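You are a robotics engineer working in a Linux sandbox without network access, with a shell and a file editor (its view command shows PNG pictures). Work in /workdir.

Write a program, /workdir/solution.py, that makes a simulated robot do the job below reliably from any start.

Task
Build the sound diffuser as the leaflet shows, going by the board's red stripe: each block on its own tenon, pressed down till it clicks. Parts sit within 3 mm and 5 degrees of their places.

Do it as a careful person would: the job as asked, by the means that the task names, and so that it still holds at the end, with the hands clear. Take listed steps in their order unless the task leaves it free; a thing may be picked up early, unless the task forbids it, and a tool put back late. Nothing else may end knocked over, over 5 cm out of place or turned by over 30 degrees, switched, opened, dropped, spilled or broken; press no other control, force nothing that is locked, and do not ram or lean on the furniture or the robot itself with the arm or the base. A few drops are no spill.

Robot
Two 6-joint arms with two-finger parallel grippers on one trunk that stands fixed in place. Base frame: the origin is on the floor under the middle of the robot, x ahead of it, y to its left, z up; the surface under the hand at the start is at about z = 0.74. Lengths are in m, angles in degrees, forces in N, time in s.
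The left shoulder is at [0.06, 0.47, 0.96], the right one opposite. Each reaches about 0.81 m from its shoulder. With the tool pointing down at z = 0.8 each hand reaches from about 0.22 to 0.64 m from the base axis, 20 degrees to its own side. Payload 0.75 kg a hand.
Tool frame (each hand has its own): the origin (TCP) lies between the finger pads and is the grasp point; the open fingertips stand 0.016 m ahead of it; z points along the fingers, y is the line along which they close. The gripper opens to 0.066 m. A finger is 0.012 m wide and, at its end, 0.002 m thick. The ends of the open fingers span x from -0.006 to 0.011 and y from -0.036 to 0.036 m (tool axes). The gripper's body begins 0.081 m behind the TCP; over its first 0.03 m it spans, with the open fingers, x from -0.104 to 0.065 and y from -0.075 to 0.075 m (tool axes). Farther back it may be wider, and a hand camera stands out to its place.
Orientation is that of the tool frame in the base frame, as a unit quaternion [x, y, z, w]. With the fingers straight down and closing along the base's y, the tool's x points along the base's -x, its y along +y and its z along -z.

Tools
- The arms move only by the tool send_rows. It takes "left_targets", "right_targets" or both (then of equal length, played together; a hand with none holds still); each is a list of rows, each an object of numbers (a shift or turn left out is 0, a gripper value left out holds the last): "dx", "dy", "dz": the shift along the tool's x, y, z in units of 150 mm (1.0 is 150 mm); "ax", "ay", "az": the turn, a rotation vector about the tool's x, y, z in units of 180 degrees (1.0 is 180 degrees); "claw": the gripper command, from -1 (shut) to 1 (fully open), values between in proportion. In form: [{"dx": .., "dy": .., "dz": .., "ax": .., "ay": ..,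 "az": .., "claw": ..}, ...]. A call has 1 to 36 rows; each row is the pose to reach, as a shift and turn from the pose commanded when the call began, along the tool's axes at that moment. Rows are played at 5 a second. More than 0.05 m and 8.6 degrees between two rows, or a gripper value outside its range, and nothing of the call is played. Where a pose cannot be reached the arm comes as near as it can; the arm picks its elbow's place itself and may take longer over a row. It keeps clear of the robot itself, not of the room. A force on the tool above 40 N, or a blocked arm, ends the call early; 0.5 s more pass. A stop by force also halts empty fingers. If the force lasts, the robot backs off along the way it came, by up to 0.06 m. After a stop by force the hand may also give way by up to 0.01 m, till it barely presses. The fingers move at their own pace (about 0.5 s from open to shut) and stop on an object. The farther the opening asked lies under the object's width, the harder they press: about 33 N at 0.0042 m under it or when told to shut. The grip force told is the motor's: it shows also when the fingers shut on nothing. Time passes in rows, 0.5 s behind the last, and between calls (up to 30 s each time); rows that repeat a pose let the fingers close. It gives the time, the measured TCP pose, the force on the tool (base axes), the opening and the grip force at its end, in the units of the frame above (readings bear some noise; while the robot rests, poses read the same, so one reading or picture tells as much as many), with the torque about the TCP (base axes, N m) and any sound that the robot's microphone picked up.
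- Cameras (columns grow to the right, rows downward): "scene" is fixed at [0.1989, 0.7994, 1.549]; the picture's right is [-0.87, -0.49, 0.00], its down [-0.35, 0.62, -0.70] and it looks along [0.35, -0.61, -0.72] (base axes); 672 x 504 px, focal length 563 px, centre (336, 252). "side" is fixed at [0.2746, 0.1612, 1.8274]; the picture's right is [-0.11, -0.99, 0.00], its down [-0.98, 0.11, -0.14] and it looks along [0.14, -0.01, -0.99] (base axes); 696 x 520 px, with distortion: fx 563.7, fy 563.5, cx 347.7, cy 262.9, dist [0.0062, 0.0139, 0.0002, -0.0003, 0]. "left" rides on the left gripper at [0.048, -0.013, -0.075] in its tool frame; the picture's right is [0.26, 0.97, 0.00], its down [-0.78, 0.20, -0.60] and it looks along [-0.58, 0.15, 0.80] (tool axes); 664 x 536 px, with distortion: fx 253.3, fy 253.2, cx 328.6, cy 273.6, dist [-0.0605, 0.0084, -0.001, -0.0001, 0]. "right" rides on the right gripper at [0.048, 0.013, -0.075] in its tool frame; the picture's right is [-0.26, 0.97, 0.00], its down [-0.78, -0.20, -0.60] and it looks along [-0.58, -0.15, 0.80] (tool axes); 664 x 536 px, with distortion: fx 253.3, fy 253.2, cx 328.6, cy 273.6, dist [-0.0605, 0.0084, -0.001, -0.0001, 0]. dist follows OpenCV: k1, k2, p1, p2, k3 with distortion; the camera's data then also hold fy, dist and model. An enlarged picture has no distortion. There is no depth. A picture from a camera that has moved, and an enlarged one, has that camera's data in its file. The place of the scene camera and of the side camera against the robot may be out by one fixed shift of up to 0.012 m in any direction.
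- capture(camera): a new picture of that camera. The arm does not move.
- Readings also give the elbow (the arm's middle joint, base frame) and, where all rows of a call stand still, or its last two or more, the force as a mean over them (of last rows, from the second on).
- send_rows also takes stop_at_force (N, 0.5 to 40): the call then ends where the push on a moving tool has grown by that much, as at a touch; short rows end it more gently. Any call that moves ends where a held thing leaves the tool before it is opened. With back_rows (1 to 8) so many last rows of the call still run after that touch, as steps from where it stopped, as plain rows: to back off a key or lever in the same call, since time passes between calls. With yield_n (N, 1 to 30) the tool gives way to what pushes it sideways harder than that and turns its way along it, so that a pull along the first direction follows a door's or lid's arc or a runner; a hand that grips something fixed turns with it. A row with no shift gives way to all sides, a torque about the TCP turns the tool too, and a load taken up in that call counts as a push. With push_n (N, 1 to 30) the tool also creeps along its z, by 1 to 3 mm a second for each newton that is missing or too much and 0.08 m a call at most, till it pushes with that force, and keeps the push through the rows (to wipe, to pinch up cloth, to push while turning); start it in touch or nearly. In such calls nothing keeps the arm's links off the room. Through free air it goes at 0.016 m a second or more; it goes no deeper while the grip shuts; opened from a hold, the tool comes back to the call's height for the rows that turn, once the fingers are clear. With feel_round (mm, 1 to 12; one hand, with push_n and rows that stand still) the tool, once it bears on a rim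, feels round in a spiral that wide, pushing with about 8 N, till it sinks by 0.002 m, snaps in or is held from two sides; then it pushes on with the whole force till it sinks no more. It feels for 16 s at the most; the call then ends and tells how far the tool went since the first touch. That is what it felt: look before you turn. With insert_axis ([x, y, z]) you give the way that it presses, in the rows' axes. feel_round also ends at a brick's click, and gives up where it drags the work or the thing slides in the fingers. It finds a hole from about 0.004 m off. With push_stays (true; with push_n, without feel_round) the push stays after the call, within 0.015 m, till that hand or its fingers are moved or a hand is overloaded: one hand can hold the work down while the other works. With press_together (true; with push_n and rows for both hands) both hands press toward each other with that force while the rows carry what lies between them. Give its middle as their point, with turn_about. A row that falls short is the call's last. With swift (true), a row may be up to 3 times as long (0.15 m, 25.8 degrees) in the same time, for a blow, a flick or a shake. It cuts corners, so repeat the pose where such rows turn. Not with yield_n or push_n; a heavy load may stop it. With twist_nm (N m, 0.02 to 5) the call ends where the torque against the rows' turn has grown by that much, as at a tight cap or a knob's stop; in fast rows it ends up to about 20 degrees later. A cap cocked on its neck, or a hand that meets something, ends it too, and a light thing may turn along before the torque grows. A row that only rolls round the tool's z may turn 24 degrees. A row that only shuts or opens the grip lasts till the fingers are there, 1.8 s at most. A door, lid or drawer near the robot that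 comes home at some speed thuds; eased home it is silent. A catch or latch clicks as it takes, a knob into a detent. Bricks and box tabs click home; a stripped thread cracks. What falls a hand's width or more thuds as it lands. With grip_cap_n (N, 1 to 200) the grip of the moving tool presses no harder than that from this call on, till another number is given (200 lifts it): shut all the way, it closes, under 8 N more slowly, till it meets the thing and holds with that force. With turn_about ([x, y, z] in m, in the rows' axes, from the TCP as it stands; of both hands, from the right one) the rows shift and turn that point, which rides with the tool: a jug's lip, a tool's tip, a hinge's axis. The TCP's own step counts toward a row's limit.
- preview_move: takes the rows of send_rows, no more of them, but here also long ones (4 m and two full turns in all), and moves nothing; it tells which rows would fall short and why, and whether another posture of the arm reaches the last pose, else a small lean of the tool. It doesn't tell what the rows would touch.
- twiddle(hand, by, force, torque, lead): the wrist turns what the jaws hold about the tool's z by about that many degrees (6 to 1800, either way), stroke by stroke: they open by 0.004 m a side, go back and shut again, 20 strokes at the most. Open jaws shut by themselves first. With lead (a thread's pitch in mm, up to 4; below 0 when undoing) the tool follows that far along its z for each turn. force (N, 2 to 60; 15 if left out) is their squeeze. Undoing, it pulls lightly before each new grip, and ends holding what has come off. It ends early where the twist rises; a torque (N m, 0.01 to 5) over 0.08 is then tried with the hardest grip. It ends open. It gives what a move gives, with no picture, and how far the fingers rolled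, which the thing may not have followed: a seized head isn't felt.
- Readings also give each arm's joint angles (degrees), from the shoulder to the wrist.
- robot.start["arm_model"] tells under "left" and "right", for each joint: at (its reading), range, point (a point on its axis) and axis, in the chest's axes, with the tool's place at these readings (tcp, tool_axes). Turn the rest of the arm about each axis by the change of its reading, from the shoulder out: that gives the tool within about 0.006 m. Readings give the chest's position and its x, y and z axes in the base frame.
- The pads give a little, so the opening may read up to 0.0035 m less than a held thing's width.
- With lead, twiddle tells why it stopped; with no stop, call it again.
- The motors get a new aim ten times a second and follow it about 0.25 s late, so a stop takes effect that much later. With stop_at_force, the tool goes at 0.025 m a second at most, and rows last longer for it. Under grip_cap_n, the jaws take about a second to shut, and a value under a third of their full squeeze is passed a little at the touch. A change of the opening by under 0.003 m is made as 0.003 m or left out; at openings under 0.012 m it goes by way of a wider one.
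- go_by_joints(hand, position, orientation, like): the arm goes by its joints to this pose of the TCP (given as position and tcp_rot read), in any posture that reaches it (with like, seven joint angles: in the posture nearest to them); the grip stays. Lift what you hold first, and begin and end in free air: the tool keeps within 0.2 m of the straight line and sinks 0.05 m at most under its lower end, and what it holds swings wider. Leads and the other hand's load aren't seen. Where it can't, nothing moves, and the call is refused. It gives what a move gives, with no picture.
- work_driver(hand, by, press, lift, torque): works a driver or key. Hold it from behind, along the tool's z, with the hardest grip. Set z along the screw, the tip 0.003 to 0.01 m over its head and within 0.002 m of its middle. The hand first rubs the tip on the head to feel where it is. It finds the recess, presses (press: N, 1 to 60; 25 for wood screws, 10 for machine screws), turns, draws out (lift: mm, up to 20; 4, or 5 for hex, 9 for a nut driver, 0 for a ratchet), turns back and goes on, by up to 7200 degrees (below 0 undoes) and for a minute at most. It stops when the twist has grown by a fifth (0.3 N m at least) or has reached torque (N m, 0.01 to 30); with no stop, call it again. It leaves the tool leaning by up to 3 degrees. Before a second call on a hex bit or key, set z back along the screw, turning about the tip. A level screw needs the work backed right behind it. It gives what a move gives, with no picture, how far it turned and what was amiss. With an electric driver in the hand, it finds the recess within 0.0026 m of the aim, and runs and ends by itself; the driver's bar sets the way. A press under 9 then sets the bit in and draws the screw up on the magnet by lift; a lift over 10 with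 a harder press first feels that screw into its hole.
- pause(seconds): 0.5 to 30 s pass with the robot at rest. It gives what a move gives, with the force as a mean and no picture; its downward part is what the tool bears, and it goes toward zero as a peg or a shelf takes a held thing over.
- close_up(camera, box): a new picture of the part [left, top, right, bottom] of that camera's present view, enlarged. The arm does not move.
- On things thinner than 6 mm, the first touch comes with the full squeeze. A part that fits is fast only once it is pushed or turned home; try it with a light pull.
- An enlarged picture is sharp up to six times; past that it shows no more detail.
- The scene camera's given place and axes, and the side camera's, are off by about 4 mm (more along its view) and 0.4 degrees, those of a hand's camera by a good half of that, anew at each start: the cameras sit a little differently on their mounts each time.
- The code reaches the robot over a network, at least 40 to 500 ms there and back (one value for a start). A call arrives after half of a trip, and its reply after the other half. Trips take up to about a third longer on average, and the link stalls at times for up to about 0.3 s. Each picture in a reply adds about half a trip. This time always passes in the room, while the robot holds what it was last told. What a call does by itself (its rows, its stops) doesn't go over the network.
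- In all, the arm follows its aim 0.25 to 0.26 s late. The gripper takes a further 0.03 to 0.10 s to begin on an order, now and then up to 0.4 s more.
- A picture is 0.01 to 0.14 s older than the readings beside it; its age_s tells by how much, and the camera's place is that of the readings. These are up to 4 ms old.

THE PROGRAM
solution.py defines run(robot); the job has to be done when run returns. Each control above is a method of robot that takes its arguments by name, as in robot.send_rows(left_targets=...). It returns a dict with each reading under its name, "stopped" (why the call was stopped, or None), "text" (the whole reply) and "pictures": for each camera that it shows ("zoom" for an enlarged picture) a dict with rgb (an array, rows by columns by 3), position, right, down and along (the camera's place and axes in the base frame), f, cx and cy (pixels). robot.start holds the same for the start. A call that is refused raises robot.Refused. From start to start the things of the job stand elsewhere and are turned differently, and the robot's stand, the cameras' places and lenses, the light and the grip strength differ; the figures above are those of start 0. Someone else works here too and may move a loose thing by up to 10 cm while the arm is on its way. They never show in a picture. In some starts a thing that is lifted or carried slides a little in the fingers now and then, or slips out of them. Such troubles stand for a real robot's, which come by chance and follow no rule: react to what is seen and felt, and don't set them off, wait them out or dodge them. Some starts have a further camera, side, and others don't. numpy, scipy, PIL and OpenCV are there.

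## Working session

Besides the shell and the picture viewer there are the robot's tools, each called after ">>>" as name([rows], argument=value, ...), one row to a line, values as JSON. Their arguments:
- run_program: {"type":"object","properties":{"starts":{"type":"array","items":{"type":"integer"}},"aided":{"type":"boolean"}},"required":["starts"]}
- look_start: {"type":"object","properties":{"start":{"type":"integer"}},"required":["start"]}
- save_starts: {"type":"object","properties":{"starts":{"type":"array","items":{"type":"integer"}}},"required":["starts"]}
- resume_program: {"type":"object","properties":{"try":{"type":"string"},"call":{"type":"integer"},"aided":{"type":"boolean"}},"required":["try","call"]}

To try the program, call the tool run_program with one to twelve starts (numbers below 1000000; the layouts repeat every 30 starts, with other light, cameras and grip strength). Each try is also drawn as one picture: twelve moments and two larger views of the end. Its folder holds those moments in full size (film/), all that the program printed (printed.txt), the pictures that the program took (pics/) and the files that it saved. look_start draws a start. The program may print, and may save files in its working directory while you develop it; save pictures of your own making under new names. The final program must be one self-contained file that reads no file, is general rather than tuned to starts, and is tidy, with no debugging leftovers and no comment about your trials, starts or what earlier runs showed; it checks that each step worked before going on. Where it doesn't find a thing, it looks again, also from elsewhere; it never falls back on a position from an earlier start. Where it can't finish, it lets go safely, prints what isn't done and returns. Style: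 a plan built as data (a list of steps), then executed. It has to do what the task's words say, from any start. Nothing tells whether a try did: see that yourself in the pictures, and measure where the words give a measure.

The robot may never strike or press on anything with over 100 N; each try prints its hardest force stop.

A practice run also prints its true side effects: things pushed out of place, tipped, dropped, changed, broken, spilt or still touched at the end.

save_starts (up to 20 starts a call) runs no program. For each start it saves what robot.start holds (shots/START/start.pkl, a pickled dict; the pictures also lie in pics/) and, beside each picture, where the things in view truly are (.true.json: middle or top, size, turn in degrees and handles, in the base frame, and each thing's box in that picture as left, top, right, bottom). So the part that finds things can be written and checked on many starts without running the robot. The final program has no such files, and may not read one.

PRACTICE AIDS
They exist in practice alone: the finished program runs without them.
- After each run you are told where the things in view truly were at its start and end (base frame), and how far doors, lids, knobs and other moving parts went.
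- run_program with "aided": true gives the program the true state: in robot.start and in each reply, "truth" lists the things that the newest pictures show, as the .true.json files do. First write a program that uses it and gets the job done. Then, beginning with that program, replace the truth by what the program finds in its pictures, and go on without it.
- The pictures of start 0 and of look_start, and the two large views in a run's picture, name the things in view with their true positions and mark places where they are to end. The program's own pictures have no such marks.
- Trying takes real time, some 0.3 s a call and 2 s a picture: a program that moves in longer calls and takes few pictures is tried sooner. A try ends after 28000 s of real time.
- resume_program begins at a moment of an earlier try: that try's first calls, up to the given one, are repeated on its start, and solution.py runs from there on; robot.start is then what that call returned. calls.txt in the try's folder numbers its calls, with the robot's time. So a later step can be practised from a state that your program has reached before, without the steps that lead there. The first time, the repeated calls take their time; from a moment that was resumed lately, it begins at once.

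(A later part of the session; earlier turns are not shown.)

View /workdir/view/ends044.png

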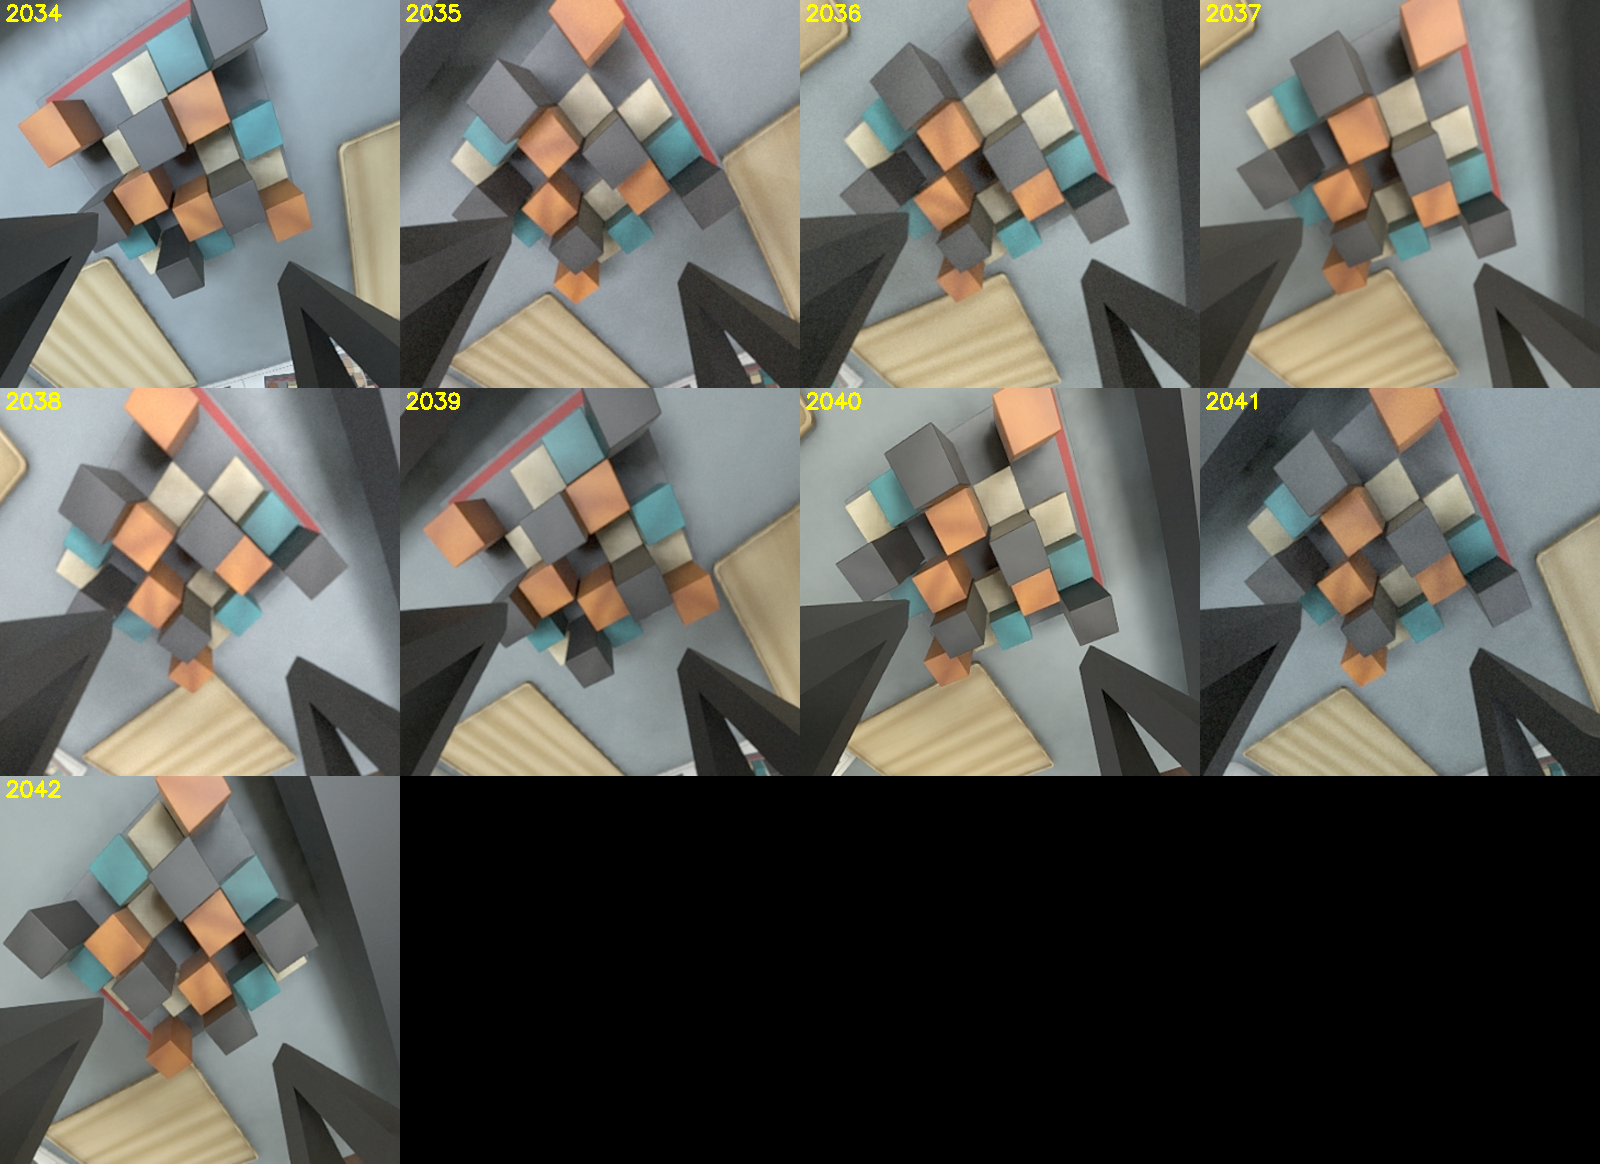

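View /workdir/view/ends045.png

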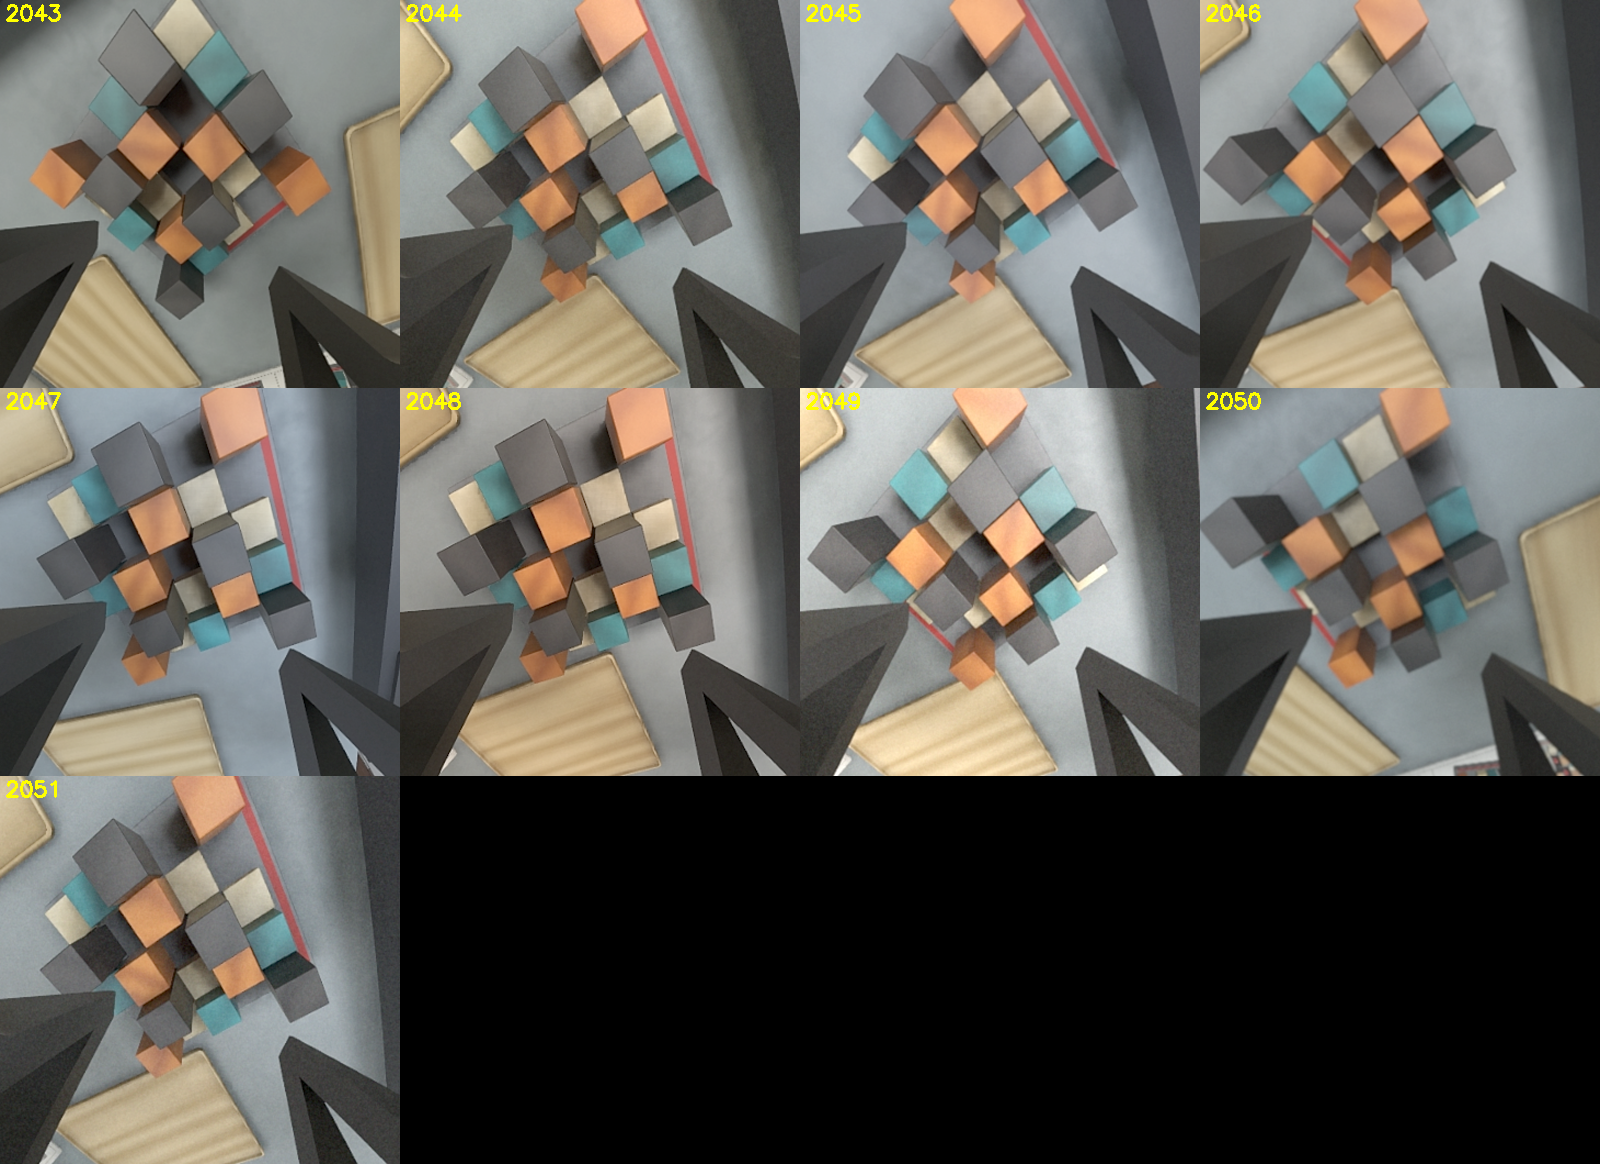

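View /workdir/runs/045_start2050/film.png

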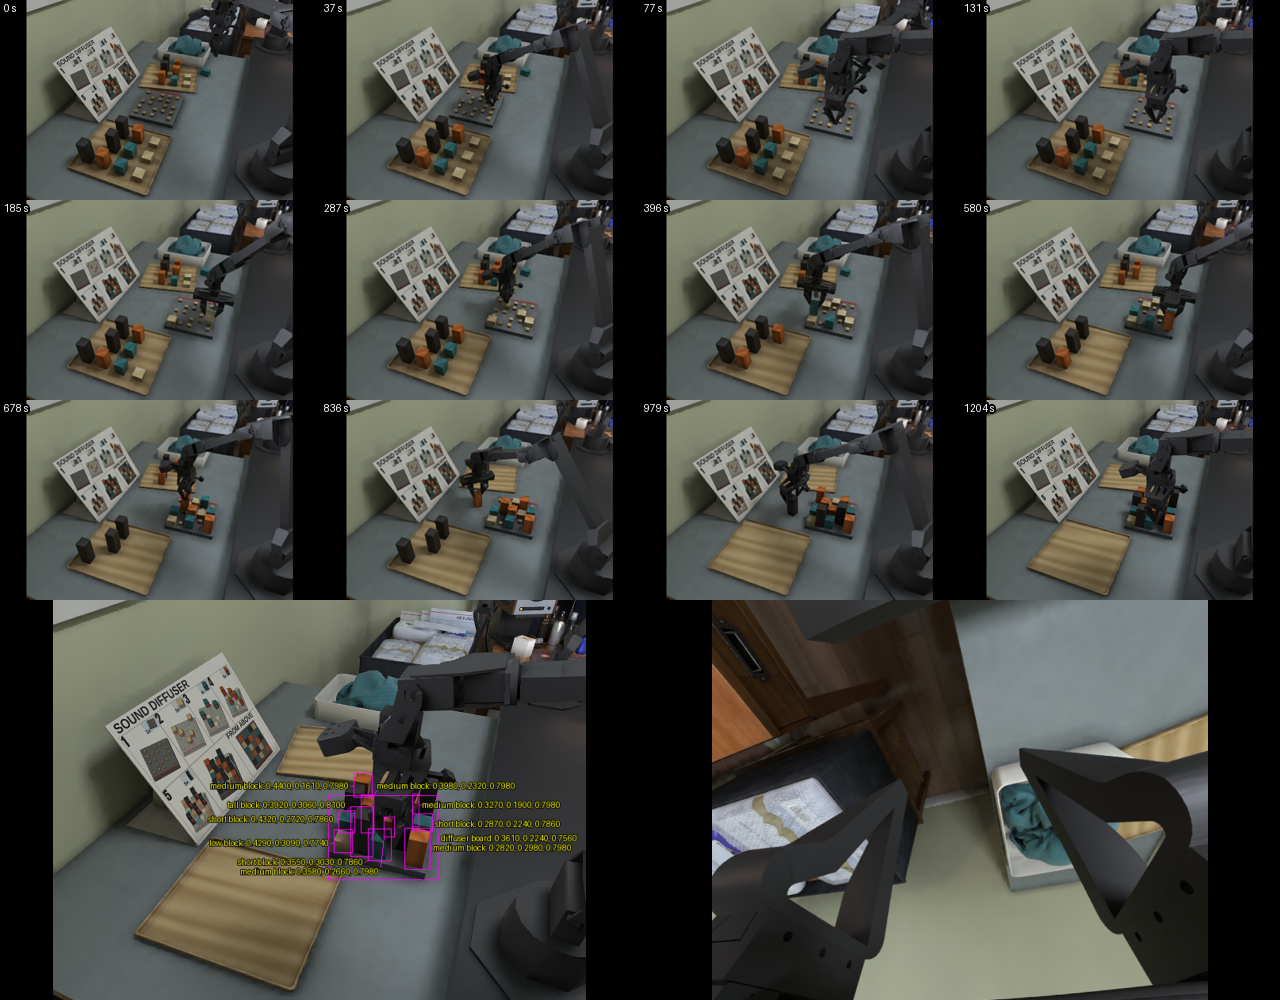

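```bash
cd /workdir && md5sum solution.py runs/04[345]_*/solution.py | awk '{print $1}' | sort | uniq -c
echo "finished:"; grep -l "All blocks are fitted and have clicked" runs/04[345]_*/printed.txt | wc -l
echo "--- all other lines"; grep -v "All blocks are fitted" runs/04[345]_*/printed.txt | sed 's#runs/##; s#/printed.txt##' | cut -c1-170
echo "--- tries with not-where-it-was:"; grep -l "not where it was" runs/04[345]_*/printed.txt | wc -l
echo "--- file hygiene"; grep -nE "open\(|imread|imwrite|pickle|np\.(load|save)|truth|TODO|debug|/workdir" solution.py; grep -nE "^(import|from) " solution.py; grep -n "print(" solution.py
```

```text
     31 041fb26001a4758b56fe06d43d227664
finished:
30
--- all other lines
043_start2023:fit the cream block in row 2, column 1: the cream block is not where it was
043_start2024:fit the black block in row 1, column 4: stopped in row 4 (left hand): the held thing left the tool; the commanded pose is now the measured one
043_start2025:fit the black block in row 1, column 4: the black block is not where it was
043_start2026:fit the cream block in row 2, column 1: the cream block is not where it was
043_start2026:fit the teal block in row 5, column 2: stopped in row 4 (left hand): the held thing left the tool; the commanded pose is now the measured one
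043_start2026:fit the orange block in row 2, column 3: stopped in row 4 (left hand): the held thing left the tool; the commanded pose is now the measured one
043_start2026:fit the orange block in row 5, column 5: stopped in row 5 (left hand): the held thing left the tool; the commanded pose is now the measured one
043_start2027:fit the cream block in row 4, column 4: stopped in row 4 (left hand): the held thing left the tool; the commanded pose is now the measured one
043_start2027:fit the black block in row 1, column 4: stopped in row 4 (left hand): the held thing left the tool; the commanded pose is now the measured one
043_start2028:fit the teal block in row 2, column 5: stopped in row 5 (left hand): the held thing left the tool; the commanded pose is now the measured one
043_start2028:fit the orange block in row 4, column 2: stopped in row 8 (right hand): the held thing left the tool; the commanded pose is now the measured one
043_start2030:fit the cream block in row 2, column 1: the cream block is not where it was
043_start2031:fit the black block in row 3, column 5: the board is not where it was
043_start2032:fit the cream block in row 3, column 2: the cream block is not where it was
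043_start2032:fit the cream block in row 5, column 3: no cream block is in sight
043_start2033:fit the cream block in row 1, column 5: the cream block is not where it was
044_start2035:draw the board into reach: the board is not where it was
044_start2036:fit the teal block in row 3, column 1: the teal block is not where it was
044_start2038:fit the teal block in row 5, column 2: the block has not gone onto its tenon
044_start2039:fit the black block in row 5, column 1: the block does not go down into its place
044_start2041:fit the cream block in row 2, column 1: the cream block is not where it was
045_start2045:fit the teal block in row 3, column 1: the teal block has shifted in the fingers
045_start2048:fit the orange block in row 5, column 5: stopped in row 14 (left hand): the held thing left the tool; the commanded pose is now the measured one
045_start2049:fit the teal block in row 3, column 1: the teal block is not where it was
045_start2050:fit the orange block in row 4, column 2: stopped in row 4 (right hand): the held thing left the tool; the commanded pose is now the measured one
045_start2050:fit the black block in row 3, column 5: the board is not where it was
045_start2050:fit the black block in row 4, column 3: stopped in row 5 (right hand): the held thing left the tool; the commanded pose is now the measured one
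045_start2051:fit the teal block in row 3, column 1: the teal block has shifted in the fingers
--- tries with not-where-it-was:
12
--- file hygiene
8:import copy
9:import itertools
10:from dataclasses import dataclass, field
12:import cv2
13:import numpy as np
14:from scipy.spatial.transform import Rotation
2104:            print(f"put the block back: {trouble}")
2161:                print(f"{name}: {trouble}")
2171:    print("Not done: " + "; ".join(step[0] for step in undone) if undone else "All blocks are fitted and have clicked.")
```

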